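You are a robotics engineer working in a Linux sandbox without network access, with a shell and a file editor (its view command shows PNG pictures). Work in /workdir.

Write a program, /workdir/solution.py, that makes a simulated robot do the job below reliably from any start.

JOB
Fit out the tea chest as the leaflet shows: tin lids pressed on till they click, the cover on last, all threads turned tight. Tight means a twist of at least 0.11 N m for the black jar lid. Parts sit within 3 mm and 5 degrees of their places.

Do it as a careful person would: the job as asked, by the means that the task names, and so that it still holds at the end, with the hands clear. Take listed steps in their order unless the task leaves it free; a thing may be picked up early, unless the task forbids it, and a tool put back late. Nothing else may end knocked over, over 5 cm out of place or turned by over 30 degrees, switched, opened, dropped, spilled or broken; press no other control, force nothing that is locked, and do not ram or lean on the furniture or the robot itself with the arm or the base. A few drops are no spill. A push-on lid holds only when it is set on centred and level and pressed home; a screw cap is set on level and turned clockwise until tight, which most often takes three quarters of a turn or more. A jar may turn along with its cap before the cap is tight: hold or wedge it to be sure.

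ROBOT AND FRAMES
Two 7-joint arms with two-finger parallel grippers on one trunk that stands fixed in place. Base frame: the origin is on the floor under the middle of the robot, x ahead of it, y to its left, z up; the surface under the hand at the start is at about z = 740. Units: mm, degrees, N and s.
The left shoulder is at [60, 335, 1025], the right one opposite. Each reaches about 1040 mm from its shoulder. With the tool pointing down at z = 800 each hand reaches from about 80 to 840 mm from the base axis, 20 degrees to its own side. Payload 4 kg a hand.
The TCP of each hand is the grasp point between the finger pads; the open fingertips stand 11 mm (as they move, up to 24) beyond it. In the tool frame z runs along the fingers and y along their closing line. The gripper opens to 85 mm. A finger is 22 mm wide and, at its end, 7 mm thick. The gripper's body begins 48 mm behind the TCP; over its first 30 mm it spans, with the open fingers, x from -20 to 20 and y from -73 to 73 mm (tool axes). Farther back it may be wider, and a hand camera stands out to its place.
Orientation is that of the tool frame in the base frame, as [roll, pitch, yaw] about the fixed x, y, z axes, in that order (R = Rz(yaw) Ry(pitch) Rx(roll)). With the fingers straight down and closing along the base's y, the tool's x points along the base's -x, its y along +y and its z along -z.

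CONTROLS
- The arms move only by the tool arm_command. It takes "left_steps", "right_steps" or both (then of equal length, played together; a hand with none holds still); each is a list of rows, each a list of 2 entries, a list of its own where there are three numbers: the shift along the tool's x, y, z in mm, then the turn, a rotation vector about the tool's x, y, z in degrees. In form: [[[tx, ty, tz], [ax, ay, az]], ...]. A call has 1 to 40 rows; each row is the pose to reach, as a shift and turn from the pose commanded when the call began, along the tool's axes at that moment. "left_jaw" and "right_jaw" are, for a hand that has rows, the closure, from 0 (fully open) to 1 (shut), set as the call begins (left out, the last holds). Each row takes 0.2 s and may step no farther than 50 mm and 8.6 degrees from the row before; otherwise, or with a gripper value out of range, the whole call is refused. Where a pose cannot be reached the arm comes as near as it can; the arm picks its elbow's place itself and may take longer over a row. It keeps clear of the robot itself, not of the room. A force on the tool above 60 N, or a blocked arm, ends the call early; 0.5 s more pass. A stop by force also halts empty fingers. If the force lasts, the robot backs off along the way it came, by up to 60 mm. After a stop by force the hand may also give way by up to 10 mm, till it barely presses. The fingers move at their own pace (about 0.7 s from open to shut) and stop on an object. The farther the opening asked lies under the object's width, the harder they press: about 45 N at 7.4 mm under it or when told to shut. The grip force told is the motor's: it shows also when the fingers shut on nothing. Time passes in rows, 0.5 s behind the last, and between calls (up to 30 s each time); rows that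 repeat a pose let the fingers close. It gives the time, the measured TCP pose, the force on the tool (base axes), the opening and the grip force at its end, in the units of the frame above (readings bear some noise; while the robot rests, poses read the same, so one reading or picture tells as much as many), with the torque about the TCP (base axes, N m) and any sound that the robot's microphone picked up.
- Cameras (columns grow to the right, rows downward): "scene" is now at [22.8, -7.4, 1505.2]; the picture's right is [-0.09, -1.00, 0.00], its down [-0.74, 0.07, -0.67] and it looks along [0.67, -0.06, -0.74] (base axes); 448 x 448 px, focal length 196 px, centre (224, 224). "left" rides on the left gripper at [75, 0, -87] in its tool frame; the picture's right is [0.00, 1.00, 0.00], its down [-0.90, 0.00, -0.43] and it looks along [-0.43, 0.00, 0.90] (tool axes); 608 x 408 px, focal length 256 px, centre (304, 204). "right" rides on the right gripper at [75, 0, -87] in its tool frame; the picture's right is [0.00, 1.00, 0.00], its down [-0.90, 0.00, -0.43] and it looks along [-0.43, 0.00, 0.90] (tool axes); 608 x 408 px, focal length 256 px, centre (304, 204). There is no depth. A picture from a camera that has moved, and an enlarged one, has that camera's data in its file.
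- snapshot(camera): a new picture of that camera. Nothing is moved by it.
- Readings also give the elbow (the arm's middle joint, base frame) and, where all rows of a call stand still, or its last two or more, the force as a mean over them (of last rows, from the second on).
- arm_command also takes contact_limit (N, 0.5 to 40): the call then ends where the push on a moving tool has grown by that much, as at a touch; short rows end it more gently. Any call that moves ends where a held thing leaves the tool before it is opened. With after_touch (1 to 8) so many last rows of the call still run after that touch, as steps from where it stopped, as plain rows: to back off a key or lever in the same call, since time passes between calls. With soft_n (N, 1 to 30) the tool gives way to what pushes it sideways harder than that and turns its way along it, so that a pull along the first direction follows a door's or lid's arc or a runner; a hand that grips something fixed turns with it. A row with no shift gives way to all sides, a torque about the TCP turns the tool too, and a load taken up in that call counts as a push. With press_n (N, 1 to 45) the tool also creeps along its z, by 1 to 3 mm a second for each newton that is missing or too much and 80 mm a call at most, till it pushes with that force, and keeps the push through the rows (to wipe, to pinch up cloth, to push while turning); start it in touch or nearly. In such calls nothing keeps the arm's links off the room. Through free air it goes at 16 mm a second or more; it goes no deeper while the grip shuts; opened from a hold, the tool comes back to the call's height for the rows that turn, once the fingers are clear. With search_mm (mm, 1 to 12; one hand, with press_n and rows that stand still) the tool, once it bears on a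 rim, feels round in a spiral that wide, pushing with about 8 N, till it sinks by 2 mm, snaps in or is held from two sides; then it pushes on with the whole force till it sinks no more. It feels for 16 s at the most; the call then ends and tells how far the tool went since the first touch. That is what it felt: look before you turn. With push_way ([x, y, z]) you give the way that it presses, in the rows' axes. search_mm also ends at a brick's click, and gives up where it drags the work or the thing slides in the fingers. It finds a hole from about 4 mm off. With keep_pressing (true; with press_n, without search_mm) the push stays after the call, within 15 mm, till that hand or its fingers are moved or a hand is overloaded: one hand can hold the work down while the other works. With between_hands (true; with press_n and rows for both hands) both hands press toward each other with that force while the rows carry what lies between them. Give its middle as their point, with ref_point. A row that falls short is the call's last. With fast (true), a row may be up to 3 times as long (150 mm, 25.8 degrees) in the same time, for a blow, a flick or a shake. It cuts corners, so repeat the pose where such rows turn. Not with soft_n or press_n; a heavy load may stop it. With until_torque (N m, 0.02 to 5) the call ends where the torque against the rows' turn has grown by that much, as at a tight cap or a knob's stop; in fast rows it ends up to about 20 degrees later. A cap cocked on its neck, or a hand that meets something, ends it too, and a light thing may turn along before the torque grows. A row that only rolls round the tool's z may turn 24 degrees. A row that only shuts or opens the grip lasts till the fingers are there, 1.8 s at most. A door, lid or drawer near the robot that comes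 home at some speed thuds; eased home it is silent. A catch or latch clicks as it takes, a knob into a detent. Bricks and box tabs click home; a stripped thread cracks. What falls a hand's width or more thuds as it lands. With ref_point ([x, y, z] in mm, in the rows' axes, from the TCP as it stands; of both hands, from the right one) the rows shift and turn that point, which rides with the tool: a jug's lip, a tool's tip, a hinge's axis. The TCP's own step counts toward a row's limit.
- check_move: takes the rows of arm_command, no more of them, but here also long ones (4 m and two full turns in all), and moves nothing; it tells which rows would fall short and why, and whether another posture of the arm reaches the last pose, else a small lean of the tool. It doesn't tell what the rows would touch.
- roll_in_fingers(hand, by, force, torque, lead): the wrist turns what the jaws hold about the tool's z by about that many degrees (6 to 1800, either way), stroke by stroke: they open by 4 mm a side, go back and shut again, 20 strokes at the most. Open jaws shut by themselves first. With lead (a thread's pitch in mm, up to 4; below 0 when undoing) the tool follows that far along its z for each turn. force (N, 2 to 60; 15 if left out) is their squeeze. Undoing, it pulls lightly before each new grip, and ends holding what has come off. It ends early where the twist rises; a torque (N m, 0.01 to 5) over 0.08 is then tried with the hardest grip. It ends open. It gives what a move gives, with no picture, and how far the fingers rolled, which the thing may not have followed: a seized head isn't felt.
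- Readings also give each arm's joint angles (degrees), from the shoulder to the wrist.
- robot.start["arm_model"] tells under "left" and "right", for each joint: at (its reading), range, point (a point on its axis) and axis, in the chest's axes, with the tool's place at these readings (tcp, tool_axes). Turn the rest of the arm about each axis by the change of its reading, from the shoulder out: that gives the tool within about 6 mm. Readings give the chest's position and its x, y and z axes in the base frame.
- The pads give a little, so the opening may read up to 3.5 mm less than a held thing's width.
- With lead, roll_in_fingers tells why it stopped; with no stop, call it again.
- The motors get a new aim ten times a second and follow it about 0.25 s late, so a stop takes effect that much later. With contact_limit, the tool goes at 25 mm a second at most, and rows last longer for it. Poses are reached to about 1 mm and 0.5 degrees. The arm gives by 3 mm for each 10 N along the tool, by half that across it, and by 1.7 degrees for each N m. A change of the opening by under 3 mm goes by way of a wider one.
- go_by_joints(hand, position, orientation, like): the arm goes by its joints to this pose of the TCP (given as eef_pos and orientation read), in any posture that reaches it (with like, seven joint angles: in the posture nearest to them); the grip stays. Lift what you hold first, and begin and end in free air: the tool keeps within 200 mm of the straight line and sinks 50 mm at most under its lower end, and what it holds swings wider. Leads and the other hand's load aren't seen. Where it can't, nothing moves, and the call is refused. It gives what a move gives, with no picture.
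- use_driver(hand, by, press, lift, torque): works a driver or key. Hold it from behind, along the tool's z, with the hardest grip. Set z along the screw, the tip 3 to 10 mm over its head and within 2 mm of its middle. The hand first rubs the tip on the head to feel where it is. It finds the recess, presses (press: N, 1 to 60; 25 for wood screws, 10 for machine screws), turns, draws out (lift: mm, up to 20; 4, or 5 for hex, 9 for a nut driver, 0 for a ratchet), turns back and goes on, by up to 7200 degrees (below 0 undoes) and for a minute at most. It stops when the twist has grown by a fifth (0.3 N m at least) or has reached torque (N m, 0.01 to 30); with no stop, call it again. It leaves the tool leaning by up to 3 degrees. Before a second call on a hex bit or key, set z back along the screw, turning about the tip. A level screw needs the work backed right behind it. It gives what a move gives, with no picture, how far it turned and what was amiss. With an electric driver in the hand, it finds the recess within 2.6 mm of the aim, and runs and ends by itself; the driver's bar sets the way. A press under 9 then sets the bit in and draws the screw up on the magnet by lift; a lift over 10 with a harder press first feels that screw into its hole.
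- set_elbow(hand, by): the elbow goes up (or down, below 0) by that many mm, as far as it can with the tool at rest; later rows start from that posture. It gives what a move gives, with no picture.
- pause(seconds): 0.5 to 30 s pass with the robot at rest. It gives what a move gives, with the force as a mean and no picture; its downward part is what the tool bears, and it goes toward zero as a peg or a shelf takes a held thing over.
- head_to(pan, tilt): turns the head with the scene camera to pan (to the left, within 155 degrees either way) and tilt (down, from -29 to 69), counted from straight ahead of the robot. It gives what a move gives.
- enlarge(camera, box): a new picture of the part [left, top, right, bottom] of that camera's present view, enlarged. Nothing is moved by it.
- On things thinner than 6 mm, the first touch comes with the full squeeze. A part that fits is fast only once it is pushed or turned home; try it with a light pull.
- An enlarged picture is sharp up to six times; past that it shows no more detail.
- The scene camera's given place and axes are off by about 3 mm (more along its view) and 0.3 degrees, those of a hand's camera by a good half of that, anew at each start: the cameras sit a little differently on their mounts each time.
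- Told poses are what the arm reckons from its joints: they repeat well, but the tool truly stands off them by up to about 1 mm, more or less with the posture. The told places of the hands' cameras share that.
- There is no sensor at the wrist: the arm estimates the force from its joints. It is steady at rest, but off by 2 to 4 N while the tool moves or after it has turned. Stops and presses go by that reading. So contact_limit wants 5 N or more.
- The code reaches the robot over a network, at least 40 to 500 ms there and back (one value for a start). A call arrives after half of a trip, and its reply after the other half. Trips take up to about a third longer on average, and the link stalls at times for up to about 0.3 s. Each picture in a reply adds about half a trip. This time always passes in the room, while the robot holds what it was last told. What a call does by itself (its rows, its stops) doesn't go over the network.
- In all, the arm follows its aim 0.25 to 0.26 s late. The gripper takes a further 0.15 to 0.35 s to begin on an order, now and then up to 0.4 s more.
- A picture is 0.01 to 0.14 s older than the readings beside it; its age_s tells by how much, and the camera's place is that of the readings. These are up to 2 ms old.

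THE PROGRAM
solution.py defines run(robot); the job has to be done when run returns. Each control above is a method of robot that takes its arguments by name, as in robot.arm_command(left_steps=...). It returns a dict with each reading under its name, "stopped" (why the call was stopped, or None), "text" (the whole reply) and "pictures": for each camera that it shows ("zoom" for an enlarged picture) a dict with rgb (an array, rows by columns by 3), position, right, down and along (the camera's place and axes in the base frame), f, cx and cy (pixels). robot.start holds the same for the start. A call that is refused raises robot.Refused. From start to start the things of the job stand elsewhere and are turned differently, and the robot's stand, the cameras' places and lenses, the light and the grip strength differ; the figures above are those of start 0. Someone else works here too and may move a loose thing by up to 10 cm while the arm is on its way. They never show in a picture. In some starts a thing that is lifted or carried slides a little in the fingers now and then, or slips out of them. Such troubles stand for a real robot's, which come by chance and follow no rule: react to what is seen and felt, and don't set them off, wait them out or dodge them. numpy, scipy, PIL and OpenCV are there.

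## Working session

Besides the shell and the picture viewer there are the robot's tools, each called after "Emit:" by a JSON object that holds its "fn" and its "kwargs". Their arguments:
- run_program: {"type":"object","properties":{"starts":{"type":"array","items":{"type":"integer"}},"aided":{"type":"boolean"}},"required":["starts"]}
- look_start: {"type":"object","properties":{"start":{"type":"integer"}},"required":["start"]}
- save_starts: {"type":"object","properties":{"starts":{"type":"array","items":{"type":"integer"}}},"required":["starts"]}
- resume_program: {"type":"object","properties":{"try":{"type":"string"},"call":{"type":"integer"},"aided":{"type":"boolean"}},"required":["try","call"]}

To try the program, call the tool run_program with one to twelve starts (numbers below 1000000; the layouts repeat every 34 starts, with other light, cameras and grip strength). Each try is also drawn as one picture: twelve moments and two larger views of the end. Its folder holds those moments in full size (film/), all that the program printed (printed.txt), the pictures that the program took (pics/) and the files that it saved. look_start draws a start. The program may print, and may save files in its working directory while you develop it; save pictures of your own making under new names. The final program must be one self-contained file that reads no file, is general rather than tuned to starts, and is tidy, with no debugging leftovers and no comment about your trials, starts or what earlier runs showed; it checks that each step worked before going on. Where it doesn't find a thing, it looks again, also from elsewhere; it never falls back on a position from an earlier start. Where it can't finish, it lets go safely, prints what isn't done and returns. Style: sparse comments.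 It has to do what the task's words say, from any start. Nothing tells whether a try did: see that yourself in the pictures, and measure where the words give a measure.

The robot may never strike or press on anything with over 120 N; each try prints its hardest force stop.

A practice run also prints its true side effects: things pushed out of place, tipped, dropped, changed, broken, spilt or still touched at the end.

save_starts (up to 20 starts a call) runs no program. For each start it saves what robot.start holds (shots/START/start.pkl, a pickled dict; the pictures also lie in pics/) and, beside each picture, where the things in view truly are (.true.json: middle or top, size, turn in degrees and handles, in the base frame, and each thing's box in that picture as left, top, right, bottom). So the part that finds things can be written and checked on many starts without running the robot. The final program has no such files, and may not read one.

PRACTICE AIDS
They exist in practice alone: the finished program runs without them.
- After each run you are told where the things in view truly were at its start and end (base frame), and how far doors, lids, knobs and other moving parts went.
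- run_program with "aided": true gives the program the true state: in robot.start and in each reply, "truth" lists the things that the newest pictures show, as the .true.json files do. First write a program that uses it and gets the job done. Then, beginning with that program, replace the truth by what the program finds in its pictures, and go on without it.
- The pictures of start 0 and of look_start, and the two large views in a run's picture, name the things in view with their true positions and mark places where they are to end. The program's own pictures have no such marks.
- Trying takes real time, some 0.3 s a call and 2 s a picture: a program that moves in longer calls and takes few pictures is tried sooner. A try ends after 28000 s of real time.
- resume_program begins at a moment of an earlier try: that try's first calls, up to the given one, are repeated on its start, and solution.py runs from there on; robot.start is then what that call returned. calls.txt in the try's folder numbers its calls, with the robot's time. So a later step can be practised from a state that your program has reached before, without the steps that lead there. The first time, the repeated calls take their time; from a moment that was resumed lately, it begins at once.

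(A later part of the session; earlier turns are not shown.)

View /workdir/runs/043_start33/film.png

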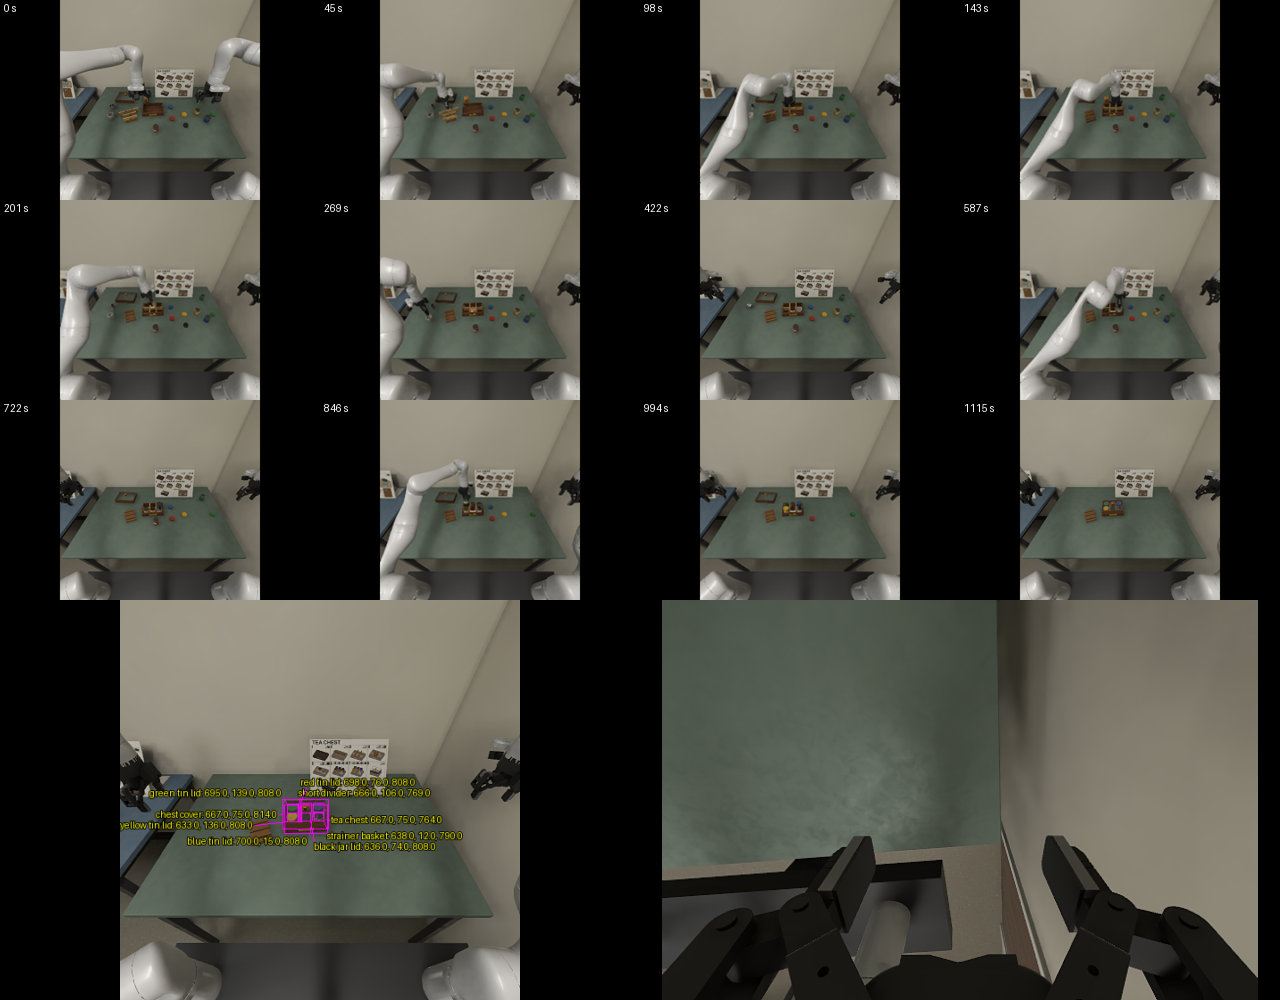

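Emit:
{"fn": "run_program", "kwargs": {"starts": [136,137,138,139,140,141,142,143,144,145,146,147]}}

```text
start 136: the program ran to its end; ended at 796 s after 413 calls; force stops 0; side effects: none; picture: runs/044_start136/film.png
truly, at the start (base frame, mm): tea chest middle [553.0, 33.0, 764.0], turned -170.0 degrees; long divider middle [555.0, 240.0, 767.0], turned -79.0 degrees; short divider middle [514.0, 232.0, 767.0], turned -79.0 degrees; short divider middle [472.0, 224.0, 767.0], turned -79.0 degrees; green tea tin middle [548.0, -240.0, 770.0], turned -38.0 degrees; red tea tin middle [666.0, -448.0, 770.0], turned -82.0 degrees; blue tea tin middle [444.0, -568.0, 770.0], turned -2.0 degrees; yellow tea tin middle [738.0, -32.0, 770.0], turned 173.0 degrees; honey jar middle [660.0, -188.0, 770.0], turned 66.0 degrees; drip cup middle [606.0, 494.0, 765.0], turned -166.0 degrees; strainer basket middle [615.0, 405.0, 762.0], turned -80.0 degrees; chest cover middle [780.0, 214.0, 774.0], turned 110.0 degrees; green tin lid middle [437.0, -147.0, 747.0], turned -105.0 degrees; red tin lid middle [535.0, -355.0, 747.0], turned 54.0 degrees; blue tin lid middle [670.0, -304.0, 747.0], turned 28.0 degrees; yellow tin lid middle [446.0, -388.0, 747.0], turned -19.0 degrees
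truly, at the end (base frame, mm): tea chest middle [553.0, 32.0, 764.0], turned -172.0 degrees; long divider middle [553.0, 31.0, 769.0], turned 8.0 degrees; short divider middle [584.0, 36.0, 769.0], turned -82.0 degrees; short divider middle [521.0, 27.0, 769.0], turned -82.0 degrees; green tea tin middle [618.0, 10.0, 780.0], turned -172.0 degrees; red tea tin middle [558.0, 1.0, 780.0], turned -172.0 degrees; blue tea tin middle [496.0, -8.0, 780.0], turned -171.0 degrees; yellow tea tin middle [609.0, 72.0, 780.0], turned -173.0 degrees; honey jar middle [548.0, 63.0, 780.0], turned -173.0 degrees; drip cup middle [487.0, 53.0, 775.0], turned -142.0 degrees; strainer basket middle [487.0, 55.0, 790.0], turned -139.0 degrees; chest cover middle [553.0, 32.0, 814.0], turned -172.0 degrees; green tin lid middle [618.0, 10.0, 808.0], turned -111.0 degrees; red tin lid middle [558.0, 1.0, 808.0], turned 47.0 degrees; blue tin lid middle [496.0, -8.0, 808.0], turned 22.0 degrees; yellow tin lid middle [609.0, 72.0, 808.0], turned -26.0 degrees
Trouble with the strainer: the strainer was not found.

start 137: the program ran to its end; ended at 644 s after 404 calls; force stops 0; side effects: none; picture: runs/044_start137/film.png
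truly, at the start (base frame, mm): tea chest middle [571.0, -76.0, 764.0], turned -94.0 degrees; long divider middle [576.0, 155.0, 767.0], turned -84.0 degrees; short divider middle [535.0, 151.0, 767.0], turned -84.0 degrees; short divider middle [493.0, 146.0, 767.0], turned -84.0 degrees; green tea tin middle [652.0, -250.0, 770.0], turned 160.0 degrees; red tea tin middle [714.0, -353.0, 770.0], turned -173.0 degrees; blue tea tin middle [460.0, -467.0, 770.0], turned -86.0 degrees; yellow tea tin middle [729.0, -137.0, 770.0], turned -174.0 degrees; honey jar middle [463.0, -231.0, 770.0], turned 82.0 degrees; drip cup middle [824.0, 270.0, 765.0], turned 135.0 degrees; strainer basket middle [624.0, 365.0, 762.0], turned -70.0 degrees; chest cover middle [797.0, 77.0, 774.0], turned 161.0 degrees; green tin lid middle [545.0, -527.0, 747.0], turned -49.0 degrees; red tin lid middle [515.0, -347.0, 747.0], turned 148.0 degrees; blue tin lid middle [698.0, -567.0, 747.0], turned 74.0 degrees; yellow tin lid middle [576.0, -671.0, 747.0], turned 51.0 degrees
truly, at the end (base frame, mm): tea chest middle [571.0, -76.0, 764.0], turned -96.0 degrees; long divider middle [572.0, -76.0, 769.0], turned -96.0 degrees; short divider middle [575.0, -45.0, 769.0], turned -6.0 degrees; short divider middle [568.0, -107.0, 769.0], turned -6.0 degrees; green tea tin middle [609.0, -18.0, 780.0], turned -96.0 degrees; red tea tin middle [602.0, -79.0, 780.0], turned -97.0 degrees; blue tea tin middle [596.0, -141.0, 780.0], turned -95.0 degrees; yellow tea tin middle [548.0, -11.0, 780.0], turned -97.0 degrees; honey jar middle [541.0, -73.0, 780.0], turned -96.0 degrees; drip cup middle [535.0, -134.0, 775.0], turned 39.0 degrees; strainer basket middle [534.0, -134.0,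 790.0], turned -76.0 degrees; chest cover middle [571.0, -76.0, 814.0], turned 84.0 degrees; green tin lid middle [609.0, -18.0, 808.0], turned -21.0 degrees; red tin lid middle [602.0, -79.0, 808.0], turned 157.0 degrees; blue tin lid middle [596.0, -141.0, 808.0], turned 97.0 degrees; yellow tin lid middle [548.0, -11.0, 808.0], turned 90.0 degrees

start 138: the program ran to its end; ended at 730 s after 451 calls; force stops 0; side effects: none; picture: runs/044_start138/film.png
truly, at the start (base frame, mm): tea chest middle [717.0, 48.0, 764.0], turned -90.0 degrees; long divider middle [791.0, 282.0, 767.0], turned -118.0 degrees; short divider middle [754.0, 302.0, 767.0], turned -118.0 degrees; short divider middle [717.0, 321.0, 767.0], turned -118.0 degrees; green tea tin middle [852.0, 54.0, 770.0], turned 31.0 degrees; red tea tin middle [535.0, 48.0, 770.0], turned 4.0 degrees; blue tea tin middle [513.0, -65.0, 770.0], turned -44.0 degrees; yellow tea tin middle [649.0, -128.0, 770.0], turned -37.0 degrees; honey jar middle [797.0, -232.0, 770.0], turned 157.0 degrees; drip cup middle [622.0, 429.0, 765.0], turned -118.0 degrees; strainer basket middle [741.0, 522.0, 762.0], turned 73.0 degrees; chest cover middle [953.0, 263.0, 774.0], turned 99.0 degrees; green tin lid middle [625.0, -388.0, 747.0], turned 78.0 degrees; red tin lid middle [484.0, -454.0, 747.0], turned 158.0 degrees; blue tin lid middle [725.0, -110.0, 747.0], turned 1.0 degrees; yellow tin lid middle [522.0, -160.0, 747.0], turned -106.0 degrees
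truly, at the end (base frame, mm): tea chest middle [717.0, 48.0, 764.0], turned -90.0 degrees; long divider middle [718.0, 48.0, 769.0], turned 90.0 degrees; short divider middle [718.0, 79.0, 769.0], turned 180.0 degrees; short divider middle [717.0, 16.0, 769.0], turned 180.0 degrees; green tea tin middle [749.0, 109.0, 780.0], turned -90.0 degrees; red tea tin middle [750.0, 47.0, 780.0], turned -90.0 degrees; blue tea tin middle [750.0, -15.0, 780.0], turned -91.0 degrees; yellow tea tin middle [687.0, 108.0, 780.0], turned -90.0 degrees; honey jar middle [687.0, 47.0, 780.0], turned -90.0 degrees; drip cup middle [687.0, -15.0, 775.0], turned -123.0 degrees; strainer basket middle [686.0, -15.0, 790.0], turned 42.0 degrees; chest cover middle [717.0, 47.0, 814.0], turned 90.0 degrees; green tin lid middle [749.0, 109.0, 808.0], turned 77.0 degrees; red tin lid middle [750.0, 47.0, 808.0], turned 143.0 degrees; blue tin lid middle [750.0, -15.0, 808.0], turned -14.0 degrees; yellow tin lid middle [687.0, 108.0, 808.0], turned -105.0 degrees
Trouble with the drip cup: the drip cup was not found.

start 139: the program ran to its end; ended at 835 s after 485 calls; force stops 0; side effects: none; picture: runs/044_start139/film.png
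truly, at the start (base frame, mm): tea chest middle [696.0, 61.0, 764.0], turned -93.0 degrees; long divider middle [727.0, 276.0, 767.0], turned -102.0 degrees; short divider middle [686.0, 285.0, 767.0], turned -102.0 degrees; short divider middle [645.0, 294.0, 767.0], turned -102.0 degrees; green tea tin middle [834.0, 21.0, 770.0], turned 46.0 degrees; red tea tin middle [559.0, 42.0, 770.0], turned -12.0 degrees; blue tea tin middle [852.0, -100.0, 770.0], turned -54.0 degrees; yellow tea tin middle [631.0, -166.0, 770.0], turned -127.0 degrees; honey jar middle [525.0, -133.0, 770.0], turned 10.0 degrees; drip cup middle [623.0, 495.0, 765.0], turned 83.0 degrees; strainer basket middle [731.0, 430.0, 762.0], turned -125.0 degrees; chest cover middle [910.0, 382.0, 774.0], turned 143.0 degrees; green tin lid middle [527.0, -238.0, 747.0], turned 55.0 degrees; red tin lid middle [731.0, -401.0, 747.0], turned -131.0 degrees; blue tin lid middle [530.0, -339.0, 747.0], turned 94.0 degrees; yellow tin lid middle [746.0, -502.0, 747.0], turned 69.0 degrees
truly, at the end (base frame, mm): tea chest middle [696.0, 61.0, 764.0], turned -93.0 degrees; long divider middle [697.0, 61.0, 769.0], turned -93.0 degrees; short divider middle [698.0, 92.0, 769.0], turned -3.0 degrees; short divider middle [695.0, 29.0, 769.0], turned 177.0 degrees; green tea tin middle [731.0, 122.0, 780.0], turned -93.0 degrees; blue tea tin middle [723.0, -2.0, 780.0], turned -93.0 degrees; yellow tea tin middle [669.0, 125.0, 780.0], turned -93.0 degrees; honey jar middle [666.0, 63.0, 780.0], turned -94.0 degrees; drip cup middle [662.0, 1.0, 775.0], turned 76.0 degrees; strainer basket middle [662.0, 1.0, 790.0], turned -157.0 degrees; chest cover middle [696.0, 61.0, 814.0], turned 87.0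 degrees; green tin lid middle [731.0, 122.0, 808.0], turned 67.0 degrees; red tin lid middle [728.0, 59.0, 808.0], turned -90.0 degrees; blue tin lid middle [723.0, -2.0, 808.0], turned 61.0 degrees; yellow tin lid middle [669.0, 125.0, 808.0], turned -174.0 degrees; black jar lid middle [666.0, 63.0, 808.0], turned -28.0 degrees
Trouble with the red tin: the left arm did not get through (stopped in row 8 (left hand): the held thing left the tool; the commanded pose is now the measured one).
Trouble with the red lid: the right arm did not get through (stopped in row 8 (right hand): the held thing left the tool; the commanded pose is now the measured one).

start 140: the program ran to its end; ended at 747 s after 403 calls; force stops 0; side effects: none; picture: runs/044_start140/film.png
truly, at the start (base frame, mm): tea chest middle [572.0, 83.0, 764.0], turned -88.0 degrees; long divider middle [577.0, 290.0, 767.0], turned -111.0 degrees; short divider middle [538.0, 306.0, 767.0], turned -111.0 degrees; short divider middle [499.0, 321.0, 767.0], turned -111.0 degrees; green tea tin middle [514.0, -273.0, 770.0], turned 50.0 degrees; red tea tin middle [710.0, -83.0, 770.0], turned 165.0 degrees; blue tea tin middle [784.0, -251.0, 770.0], turned -112.0 degrees; yellow tea tin middle [588.0, -150.0, 770.0], turned 116.0 degrees; honey jar middle [464.0, -179.0, 770.0], turned 143.0 degrees; drip cup middle [610.0, 467.0, 765.0], turned 92.0 degrees; strainer basket middle [700.0, 329.0, 762.0], turned -63.0 degrees; chest cover middle [904.0, 187.0, 774.0], turned -23.0 degrees; green tin lid middle [645.0, -400.0, 747.0], turned 43.0 degrees; red tin lid middle [693.0, -165.0, 747.0], turned 0.0 degrees; blue tin lid middle [673.0, -241.0, 747.0], turned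 154.0 degrees; yellow tin lid middle [544.0, -488.0, 747.0], turned -176.0 degrees
truly, at the end (base frame, mm): tea chest middle [572.0, 83.0, 764.0], turned -88.0 degrees; long divider middle [573.0, 82.0, 769.0], turned -88.0 degrees; short divider middle [572.0, 114.0, 769.0], turned 1.0 degrees; short divider middle [573.0, 51.0, 769.0], turned -178.0 degrees; green tea tin middle [602.0, 146.0, 780.0], turned -89.0 degrees; blue tea tin middle [607.0, 23.0, 780.0], turned -88.0 degrees; yellow tea tin middle [540.0, 144.0, 780.0], turned -88.0 degrees; honey jar middle [541.0, 82.0, 780.0], turned -89.0 degrees; drip cup middle [544.0, 20.0, 775.0], turned 94.0 degrees; strainer basket middle [543.0, 20.0, 790.0], turned -106.0 degrees; chest cover middle [573.0, 83.0, 814.0], turned -89.0 degrees; green tin lid middle [602.0, 146.0, 808.0], turned 90.0 degrees; red tin lid middle [604.0, 84.0, 808.0], turned 2.0 degrees; blue tin lid middle [607.0, 23.0, 808.0], turned -174.0 degrees; yellow tin lid middle [540.0, 144.0, 808.0], turned 155.0 degrees; black jar lid middle [541.0, 82.0, 808.0], turned 16.0 degrees

start 141: the program ran to its end; ended at 809 s after 398 calls; force stops 0; side effects: none; picture: runs/044_start141/film.png
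truly, at the start (base frame, mm): tea chest middle [600.0, 1.0, 764.0], turned -88.0 degrees; long divider middle [637.0, 257.0, 767.0], turned -67.0 degrees; short divider middle [598.0, 241.0, 767.0], turned -67.0 degrees; short divider middle [560.0, 225.0, 767.0], turned -67.0 degrees; green tea tin middle [405.0, -287.0, 770.0], turned -91.0 degrees; red tea tin middle [445.0, -78.0, 770.0], turned 69.0 degrees; blue tea tin middle [577.0, -202.0, 770.0], turned -73.0 degrees; yellow tea tin middle [428.0, 51.0, 770.0], turned 117.0 degrees; honey jar middle [776.0, 67.0, 770.0], turned 43.0 degrees; drip cup middle [617.0, 455.0, 765.0], turned -122.0 degrees; strainer basket middle [509.0, 425.0, 762.0], turned -162.0 degrees; chest cover middle [812.0, 265.0, 774.0], turned 54.0 degrees; green tin lid middle [378.0, -167.0, 747.0], turned 136.0 degrees; red tin lid middle [631.0, -415.0, 747.0], turned -112.0 degrees; blue tin lid middle [778.0, -493.0, 747.0], turned 148.0 degrees; yellow tin lid middle [645.0, -517.0, 747.0], turned 120.0 degrees
truly, at the end (base frame, mm): tea chest middle [600.0, 1.0, 764.0], turned -88.0 degrees; long divider middle [600.0, 1.0, 769.0], turned -88.0 degrees; short divider middle [601.0, -31.0, 769.0], turned 2.0 degrees; short divider middle [599.0, 32.0, 769.0], turned 2.0 degrees; green tea tin middle [628.0, 64.0, 780.0], turned -88.0 degrees; red tea tin middle [630.0, 2.0, 780.0], turned -88.0 degrees; blue tea tin middle [633.0, -60.0, 780.0], turned -88.0 degrees; yellow tea tin middle [567.0, 61.0, 780.0], turned -88.0 degrees; honey jar middle [568.0, 1.0, 780.0], turned -89.0 degrees; drip cup middle [571.0, -62.0, 775.0], turned -90.0 degrees; strainer basket middle [571.0, -62.0, 790.0], turned 170.0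 degrees; chest cover middle [600.0, 0.0, 814.0], turned 92.0 degrees; green tin lid middle [628.0, 64.0, 808.0], turned 108.0 degrees; red tin lid middle [630.0, 2.0, 808.0], turned -109.0 degrees; blue tin lid middle [633.0, -60.0, 808.0], turned 120.0 degrees; yellow tin lid middle [567.0, 61.0, 808.0], turned 122.0 degrees

start 142: the program ran to its end; ended at 657 s after 403 calls; force stops 0; side effects: none; picture: runs/044_start142/film.png
truly, at the start (base frame, mm): tea chest middle [593.0, -12.0, 764.0], turned -15.0 degrees; long divider middle [612.0, 219.0, 767.0], turned -52.0 degrees; short divider middle [578.0, 193.0, 767.0], turned -52.0 degrees; short divider middle [545.0, 167.0, 767.0], turned -52.0 degrees; green tea tin middle [480.0, -354.0, 770.0], turned 135.0 degrees; red tea tin middle [631.0, -214.0, 770.0], turned 127.0 degrees; blue tea tin middle [706.0, -306.0, 770.0], turned 81.0 degrees; yellow tea tin middle [460.0, -155.0, 770.0], turned -19.0 degrees; honey jar middle [689.0, -433.0, 770.0], turned 5.0 degrees; drip cup middle [624.0, 437.0, 765.0], turned 51.0 degrees; strainer basket middle [825.0, 302.0, 762.0], turned 103.0 degrees; chest cover middle [869.0, 123.0, 774.0], turned 59.0 degrees; green tin lid middle [595.0, -521.0, 747.0], turned -100.0 degrees; red tin lid middle [369.0, -364.0, 747.0], turned -61.0 degrees; blue tin lid middle [750.0, -214.0, 747.0], turned 10.0 degrees; yellow tin lid middle [820.0, -536.0, 747.0], turned -5.0 degrees
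truly, at the end (base frame, mm): tea chest middle [593.0, -12.0, 764.0], turned -15.0 degrees; long divider middle [593.0, -11.0, 769.0], turned -15.0 degrees; short divider middle [563.0, -3.0, 769.0], turned -105.0 degrees; short divider middle [624.0, -20.0, 769.0], turned -105.0 degrees; green tea tin middle [542.0, 33.0, 780.0], turned -14.0 degrees; red tea tin middle [601.0, 18.0, 780.0], turned -16.0 degrees; blue tea tin middle [662.0, 1.0, 780.0], turned -15.0 degrees; yellow tea tin middle [525.0, -26.0, 780.0], turned -15.0 degrees; honey jar middle [585.0, -42.0, 780.0], turned -15.0 degrees; drip cup middle [645.0, -58.0, 775.0], turned 67.0 degrees; strainer basket middle [644.0, -58.0, 790.0], turned 88.0 degrees; chest cover middle [592.0, -13.0, 814.0], turned -15.0 degrees; green tin lid middle [542.0, 33.0, 808.0], turned -100.0 degrees; red tin lid middle [601.0, 18.0, 808.0], turned -61.0 degrees; blue tin lid middle [662.0, 1.0, 808.0], turned 41.0 degrees; yellow tin lid middle [525.0, -26.0, 808.0], turned -65.0 degrees

start 143: the program ran to its end; ended at 723 s after 424 calls; force stops 0; side effects: none; picture: runs/044_start143/film.png
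truly, at the start (base frame, mm): tea chest middle [652.0, -54.0, 764.0], turned 179.0 degrees; long divider middle [616.0, 301.0, 767.0], turned -76.0 degrees; short divider middle [575.0, 291.0, 767.0], turned -76.0 degrees; short divider middle [534.0, 280.0, 767.0], turned -76.0 degrees; green tea tin middle [558.0, -213.0, 770.0], turned 83.0 degrees; red tea tin middle [504.0, -349.0, 770.0], turned -162.0 degrees; blue tea tin middle [662.0, -419.0, 770.0], turned 140.0 degrees; yellow tea tin middle [690.0, -206.0, 770.0], turned -179.0 degrees; honey jar middle [630.0, -299.0, 770.0], turned 37.0 degrees; drip cup middle [487.0, 149.0, 765.0], turned 15.0 degrees; strainer basket middle [732.0, 377.0, 762.0], turned 42.0 degrees; chest cover middle [796.0, 224.0, 774.0], turned 17.0 degrees; green tin lid middle [502.0, 21.0, 747.0], turned 98.0 degrees; red tin lid middle [582.0, -403.0, 747.0], turned 89.0 degrees; blue tin lid middle [468.0, -263.0, 747.0], turned 49.0 degrees; yellow tin lid middle [472.0, -522.0, 747.0], turned 52.0 degrees
truly, at the end (base frame, mm): tea chest middle [652.0, -54.0, 764.0], turned 179.0 degrees; long divider middle [652.0, -55.0, 769.0], turned -1.0 degrees; short divider middle [620.0, -54.0, 769.0], turned -91.0 degrees; short divider middle [683.0, -55.0, 769.0], turned -91.0 degrees; red tea tin middle [651.0, -84.0, 780.0], turned 179.0 degrees; blue tea tin middle [589.0, -85.0, 780.0], turned 179.0 degrees; yellow tea tin middle [714.0, -25.0, 780.0], turned 179.0 degrees; honey jar middle [653.0, -23.0, 780.0], turned 178.0 degrees; drip cup middle [591.0, -22.0, 775.0], turned 43.0 degrees; strainer basket middle [592.0, -21.0, 790.0], turned 26.0 degrees; chest cover middle [651.0, -54.0, 814.0], turned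 -1.0 degrees; green tin lid middle [714.0, -86.0, 808.0], turned 142.0 degrees; red tin lid middle [651.0, -84.0, 808.0], turned 88.0 degrees; blue tin lid middle [589.0, -85.0, 808.0], turned 48.0 degrees; yellow tin lid middle [714.0, -25.0, 808.0], turned 35.0 degrees; black jar lid middle [653.0, -23.0, 808.0], turned -70.0 degrees
Trouble with the drip cup: the drip cup was not found.

start 144: the program ran to its end; ended at 1105 s after 578 calls; force stops 0; side effects: none; picture: runs/044_start144/film.png
truly, at the start (base frame, mm): tea chest middle [652.0, 88.0, 764.0], turned 91.0 degrees; long divider middle [719.0, 333.0, 767.0], turned -96.0 degrees; short divider middle [677.0, 337.0, 767.0], turned -96.0 degrees; short divider middle [635.0, 342.0, 767.0], turned -96.0 degrees; green tea tin middle [775.0, -318.0, 770.0], turned -83.0 degrees; red tea tin middle [428.0, -254.0, 770.0], turned -26.0 degrees; blue tea tin middle [784.0, -37.0, 770.0], turned 142.0 degrees; yellow tea tin middle [481.0, 33.0, 770.0], turned 160.0 degrees; honey jar middle [708.0, -120.0, 770.0], turned -92.0 degrees; drip cup middle [460.0, 267.0, 765.0], turned -86.0 degrees; strainer basket middle [652.0, 468.0, 762.0], turned 71.0 degrees; chest cover middle [887.0, 199.0, 774.0], turned 170.0 degrees; green tin lid middle [555.0, -278.0, 747.0], turned -71.0 degrees; red tin lid middle [436.0, -85.0, 747.0], turned 134.0 degrees; blue tin lid middle [678.0, -497.0, 747.0], turned -117.0 degrees; yellow tin lid middle [572.0, -421.0, 747.0], turned -71.0 degrees
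truly, at the end (base frame, mm): tea chest middle [652.0, 88.0, 764.0], turned 91.0 degrees; long divider middle [653.0, 89.0, 769.0], turned -89.0 degrees; short divider middle [653.0, 57.0, 769.0], turned 1.0 degrees; short divider middle [652.0, 120.0, 769.0], turned -179.0 degrees; green tea tin middle [625.0, 25.0, 780.0], turned 90.0 degrees; red tea tin middle [621.0, 87.0, 780.0], turned 91.0 degrees; blue tea tin middle [623.0, 149.0, 780.0], turned 89.0 degrees; yellow tea tin middle [686.0, 27.0, 780.0], turned 90.0 degrees; honey jar middle [684.0, 88.0, 780.0], turned 90.0 degrees; drip cup middle [683.0, 150.0, 775.0], turned -145.0 degrees; strainer basket middle [683.0, 150.0, 790.0], turned 72.0 degrees; chest cover middle [653.0, 88.0, 814.0], turned 91.0 degrees; green tin lid middle [625.0, 25.0, 808.0], turned -85.0 degrees; red tin lid middle [621.0, 87.0, 808.0], turned 106.0 degrees; blue tin lid middle [623.0, 149.0, 808.0], turned -122.0 degrees; yellow tin lid middle [686.0, 27.0, 808.0], turned -71.0 degrees
Trouble with the honey jar: the right arm did not get through (stopped in row 7 (right hand): the held thing left the tool; the commanded pose is now the measured one).
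Trouble with the honey jar: the honey jar was not found.
Trouble with the honey jar: the honey jar is not in the fingers.

start 145: the program ran to its end; ended at 827 s after 462 calls; force stops 0; side effects: none; picture: runs/044_start145/film.png
truly, at the start (base frame, mm): tea chest middle [658.0, 16.0, 764.0], turned -88.0 degrees; long divider middle [644.0, 253.0, 767.0], turned -73.0 degrees; short divider middle [604.0, 241.0, 767.0], turned -73.0 degrees; short divider middle [564.0, 229.0, 767.0], turned -73.0 degrees; green tea tin middle [776.0, -212.0, 770.0], turned -90.0 degrees; red tea tin middle [786.0, -340.0, 770.0], turned 10.0 degrees; blue tea tin middle [514.0, -354.0, 770.0], turned -147.0 degrees; yellow tea tin middle [541.0, -100.0, 770.0], turned -3.0 degrees; honey jar middle [806.0, 16.0, 770.0], turned -152.0 degrees; drip cup middle [579.0, 450.0, 765.0], turned 3.0 degrees; strainer basket middle [871.0, 364.0, 762.0], turned -167.0 degrees; chest cover middle [931.0, 150.0, 774.0], turned -87.0 degrees; green tin lid middle [649.0, -337.0, 747.0], turned -150.0 degrees; red tin lid middle [608.0, -458.0, 747.0], turned -164.0 degrees; blue tin lid middle [487.0, -223.0, 747.0], turned 179.0 degrees; yellow tin lid middle [711.0, -458.0, 747.0], turned 70.0 degrees
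truly, at the end (base frame, mm): tea chest middle [658.0, 16.0, 764.0], turned -88.0 degrees; long divider middle [659.0, 15.0, 769.0], turned -88.0 degrees; short divider middle [659.0, -16.0, 769.0], turned 2.0 degrees; short divider middle [657.0, 47.0, 769.0], turned 2.0 degrees; green tea tin middle [687.0, 79.0, 780.0], turned -88.0 degrees; blue tea tin middle [693.0, -46.0, 780.0], turned -88.0 degrees; yellow tea tin middle [625.0, 76.0, 780.0], turned -87.0 degrees; honey jar middle [627.0, 15.0, 780.0], turned -88.0 degrees; drip cup middle [629.0, -49.0, 775.0], turned -10.0 degrees; strainer basket middle [629.0, -48.0, 790.0], turned 105.0 degrees; chest cover middle [659.0, 16.0, 814.0], turned -88.0 degrees; green tin lid middle [687.0, 79.0, 808.0], turned -146.0 degrees; red tin lid middle [688.0, 17.0, 808.0], turned -162.0 degrees; blue tin lid middle [693.0, -46.0, 808.0], turned 178.0 degrees; yellow tin lid middle [625.0, 76.0, 808.0], turned 102.0 degrees; black jar lid middle [627.0, 15.0, 808.0], turned -120.0 degrees

start 146: the program ran to its end; ended at 693 s after 410 calls; force stops 0; side effects: none; picture: runs/044_start146/film.png
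truly, at the start (base frame, mm): tea chest middle [626.0, 31.0, 764.0], turned -96.0 degrees; long divider middle [643.0, 288.0, 767.0], turned -112.0 degrees; short divider middle [604.0, 304.0, 767.0], turned -112.0 degrees; short divider middle [565.0, 319.0, 767.0], turned -112.0 degrees; green tea tin middle [591.0, -336.0, 770.0], turned 72.0 degrees; red tea tin middle [477.0, 127.0, 770.0], turned 123.0 degrees; blue tea tin middle [452.0, -18.0, 770.0], turned -164.0 degrees; yellow tea tin middle [552.0, -177.0, 770.0], turned 76.0 degrees; honey jar middle [749.0, -38.0, 770.0], turned -90.0 degrees; drip cup middle [743.0, 448.0, 765.0], turned 86.0 degrees; strainer basket middle [466.0, 248.0, 762.0], turned 80.0 degrees; chest cover middle [858.0, 210.0, 774.0], turned -148.0 degrees; green tin lid middle [421.0, -199.0, 747.0], turned -29.0 degrees; red tin lid middle [699.0, -435.0, 747.0], turned -10.0 degrees; blue tin lid middle [712.0, -130.0, 747.0], turned 71.0 degrees; yellow tin lid middle [549.0, -496.0, 747.0], turned -38.0 degrees
truly, at the end (base frame, mm): tea chest middle [626.0, 31.0, 764.0], turned -96.0 degrees; long divider middle [626.0, 31.0, 769.0], turned -96.0 degrees; short divider middle [629.0, 62.0, 769.0], turned -6.0 degrees; short divider middle [623.0, -1.0, 769.0], turned 174.0 degrees; green tea tin middle [662.0, 88.0, 780.0], turned -96.0 degrees; blue tea tin middle [650.0, -34.0, 780.0], turned -95.0 degrees; yellow tea tin middle [600.0, 96.0, 780.0], turned -95.0 degrees; honey jar middle [595.0, 34.0, 780.0], turned -96.0 degrees; drip cup middle [588.0, -28.0, 775.0], turned 141.0 degrees; strainer basket middle [588.0, -28.0, 790.0], turned 75.0 degrees; chest cover middle [625.0, 31.0, 814.0], turned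 -96.0 degrees; green tin lid middle [662.0, 88.0, 808.0], turned -35.0 degrees; red tin lid middle [656.0, 27.0, 808.0], turned 0.0 degrees; blue tin lid middle [650.0, -34.0, 808.0], turned 95.0 degrees; yellow tin lid middle [600.0, 96.0, 808.0], turned -43.0 degrees; black jar lid middle [595.0, 34.0, 808.0], turned -169.0 degrees

start 147: the program ran to its end; ended at 1464 s after 741 calls; force stops 0; side effects: none; picture: runs/044_start147/film.png
truly, at the start (base frame, mm): tea chest middle [651.0, 6.0, 764.0], turned 18.0 degrees; long divider middle [579.0, 208.0, 767.0], turned -110.0 degrees; short divider middle [540.0, 222.0, 767.0], turned -110.0 degrees; short divider middle [500.0, 237.0, 767.0], turned -110.0 degrees; green tea tin middle [485.0, -38.0, 770.0], turned 78.0 degrees; red tea tin middle [586.0, -314.0, 770.0], turned -172.0 degrees; blue tea tin middle [430.0, -562.0, 770.0], turned -14.0 degrees; yellow tea tin middle [674.0, -154.0, 770.0], turned 98.0 degrees; honey jar middle [537.0, -207.0, 770.0], turned 85.0 degrees; drip cup middle [454.0, 357.0, 765.0], turned -66.0 degrees; strainer basket middle [749.0, 436.0, 762.0], turned -7.0 degrees; chest cover middle [820.0, 242.0, 774.0], turned -36.0 degrees; green tin lid middle [496.0, -443.0, 747.0], turned 101.0 degrees; red tin lid middle [385.0, -356.0, 747.0], turned 60.0 degrees; blue tin lid middle [739.0, -374.0, 747.0], turned 145.0 degrees; yellow tin lid middle [639.0, -433.0, 747.0], turned 2.0 degrees
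truly, at the end (base frame, mm): tea chest middle [650.0, 6.0, 764.0], turned 18.0 degrees; long divider middle [650.0, 7.0, 769.0], turned -162.0 degrees; short divider middle [620.0, -3.0, 769.0], turned -72.0 degrees; short divider middle [680.0, 16.0, 769.0], turned -72.0 degrees; green tea tin middle [582.0, 16.0, 780.0], turned 18.0 degrees; red tea tin middle [642.0, 36.0, 780.0], turned 18.0 degrees; yellow tea tin middle [601.0, -42.0, 780.0], turned 18.0 degrees; honey jar middle [660.0, -22.0, 780.0], turned 18.0 degrees; drip cup middle [719.0, -4.0, 775.0], turned -168.0 degrees; strainer basket middle [718.0, -3.0, 790.0], turned -63.0 degrees; chest cover middle [651.0, 7.0, 814.0], turned 18.0 degrees; green tin lid middle [582.0, 16.0, 808.0], turned 104.0 degrees; red tin lid middle [642.0, 36.0, 808.0], turned 63.0 degrees; blue tin lid middle [700.0, 56.0, 808.0], turned -151.0 degrees; yellow tin lid middle [601.0, -42.0, 808.0], turned 5.0 degrees; black jar lid middle [660.0, -22.0, 808.0], turned -89.0 degrees
Trouble with the long divider: the long divider has slid too far.
Trouble with the long divider: the long divider sits askew in the fingers.
Trouble with the long divider: the long divider does not go in.
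Trouble with the long divider: the long divider does not go in.
```

View /workdir/runs/044_start147/film.png

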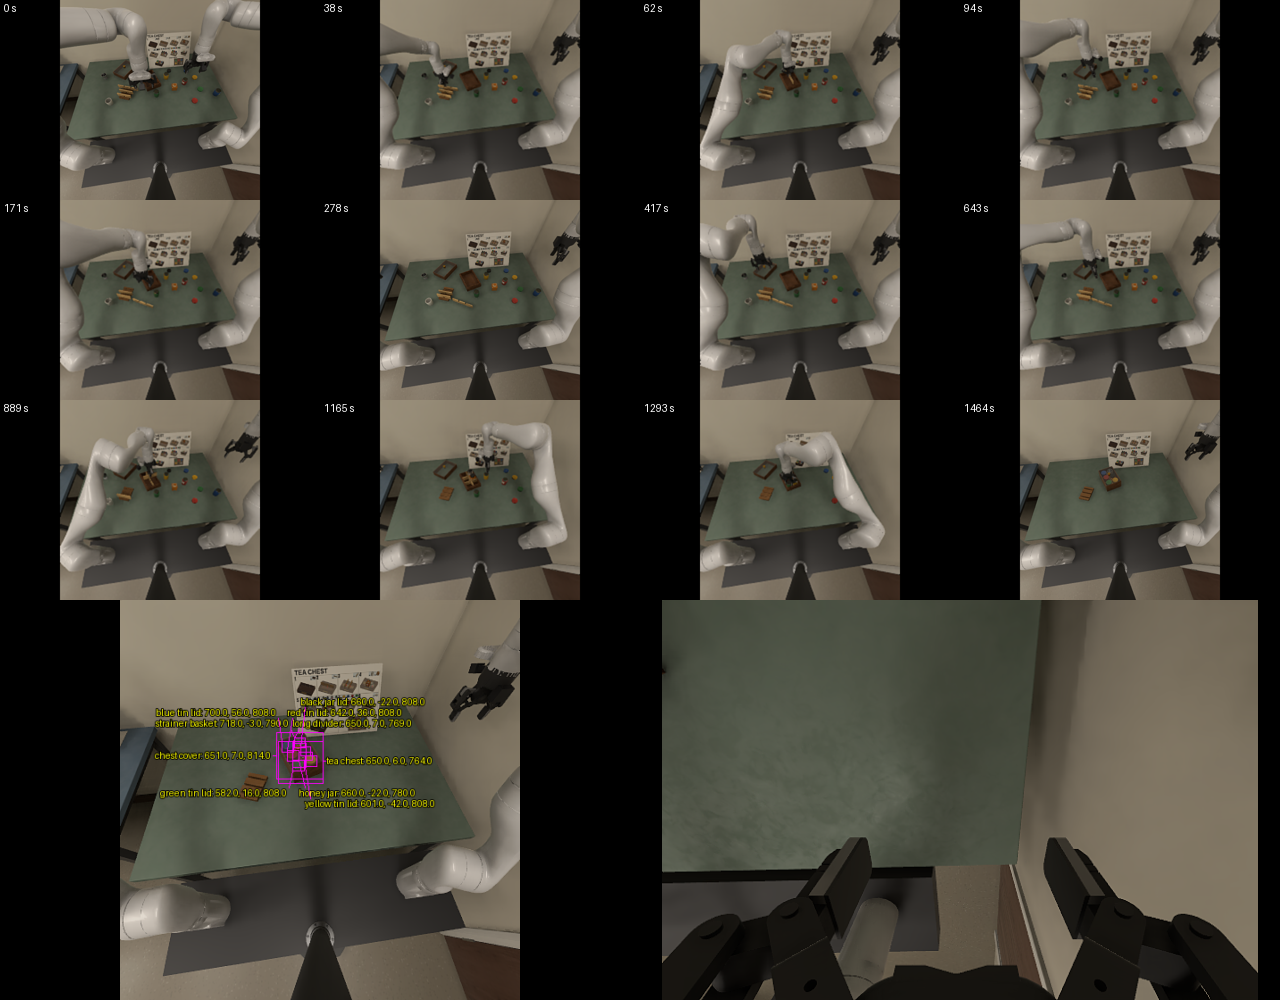

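```bash
cd /workdir && wc -l src/*.py && head -c 1500 runs/044_start147/calls.txt; ls runs/044_start147/pics | wc -l; grep -n "divider" src/h_job.py src/g_bench.py | head -60
```

```text
  171 src/a_geom.py
  259 src/b_parts.py
  258 src/c_arm.py
  243 src/d_vision.py
  239 src/e_survey.py
  132 src/f_plan.py
  222 src/g_bench.py
  440 src/h_job.py
 1964 total
1 4.0 s arm_command
2 4.0 s enlarge
3 7.9 s arm_command
4 11.6 s go_by_joints
5 13.5 s arm_command
6 13.6 s enlarge
7 13.7 s snapshot
8 13.7 s enlarge
9 13.8 s enlarge
10 13.9 s enlarge
11 14.0 s enlarge
12 14.0 s enlarge
13 14.1 s enlarge
14 27.0 s arm_command
15 27.1 s enlarge
16 32.2 s arm_command
17 36.8 s arm_command
18 36.9 s enlarge
19 38.5 s arm_command
20 41.2 s arm_command
21 41.2 s snapshot
22 42.7 s arm_command
23 42.8 s snapshot
24 45.0 s arm_command
25 45.1 s snapshot
26 48.4 s arm_command
27 48.4 s snapshot
28 48.6 s snapshot
29 50.6 s arm_command
30 50.6 s snapshot
31 51.8 s arm_command
32 55.9 s arm_command
33 56.0 s snapshot
34 58.5 s arm_command
35 58.5 s snapshot
36 60.3 s arm_command
37 60.3 s snapshot
38 60.5 s snapshot
39 62.5 s arm_command
40 62.5 s snapshot
41 63.8 s arm_command
42 66.6 s arm_command
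43 68.4 s arm_command
44 68.4 s snapshot
45 70.2 s arm_command
46 73.4 s arm_command
47 73.4 s snapshot
48 74.9 s arm_command
49 79.8 s arm_command
50 80.9 s arm_command
51 82.5 s arm_command
52 84.2 s arm_command
53 88.0 s arm_command
54 88.0 s snapshot
55 88.1 s enlarge
56 88.2 s enlarge
57 88.3 s enlarge
58 88.3 s enlarge
59 88.4 s enlarge
60 88.5 s enlarge
61 94.3 s arm_command
62 94.3 s snapshot
63 95.3 s enlarge
64 99.8 s arm_command
65 99.8 s snapshot
66 101.0 s enlarge
67 104.9 s arm_command
68 105.0 s snapshot
69 106.7 s enlarge
70 140.2 s arm_command
71 140.3 s enlarge
72 141.7 s arm_command
73 144.5 s arm_command
74 144.5 s snapshot
75 145.6 s 668
src/h_job.py:266:        """Press on a lid till it snaps, or on a divider till it is flush."""
src/g_bench.py:12:        self.fixtures = []          # the leaflet, the dividers' rack, and fences that keep the hands off the room
```

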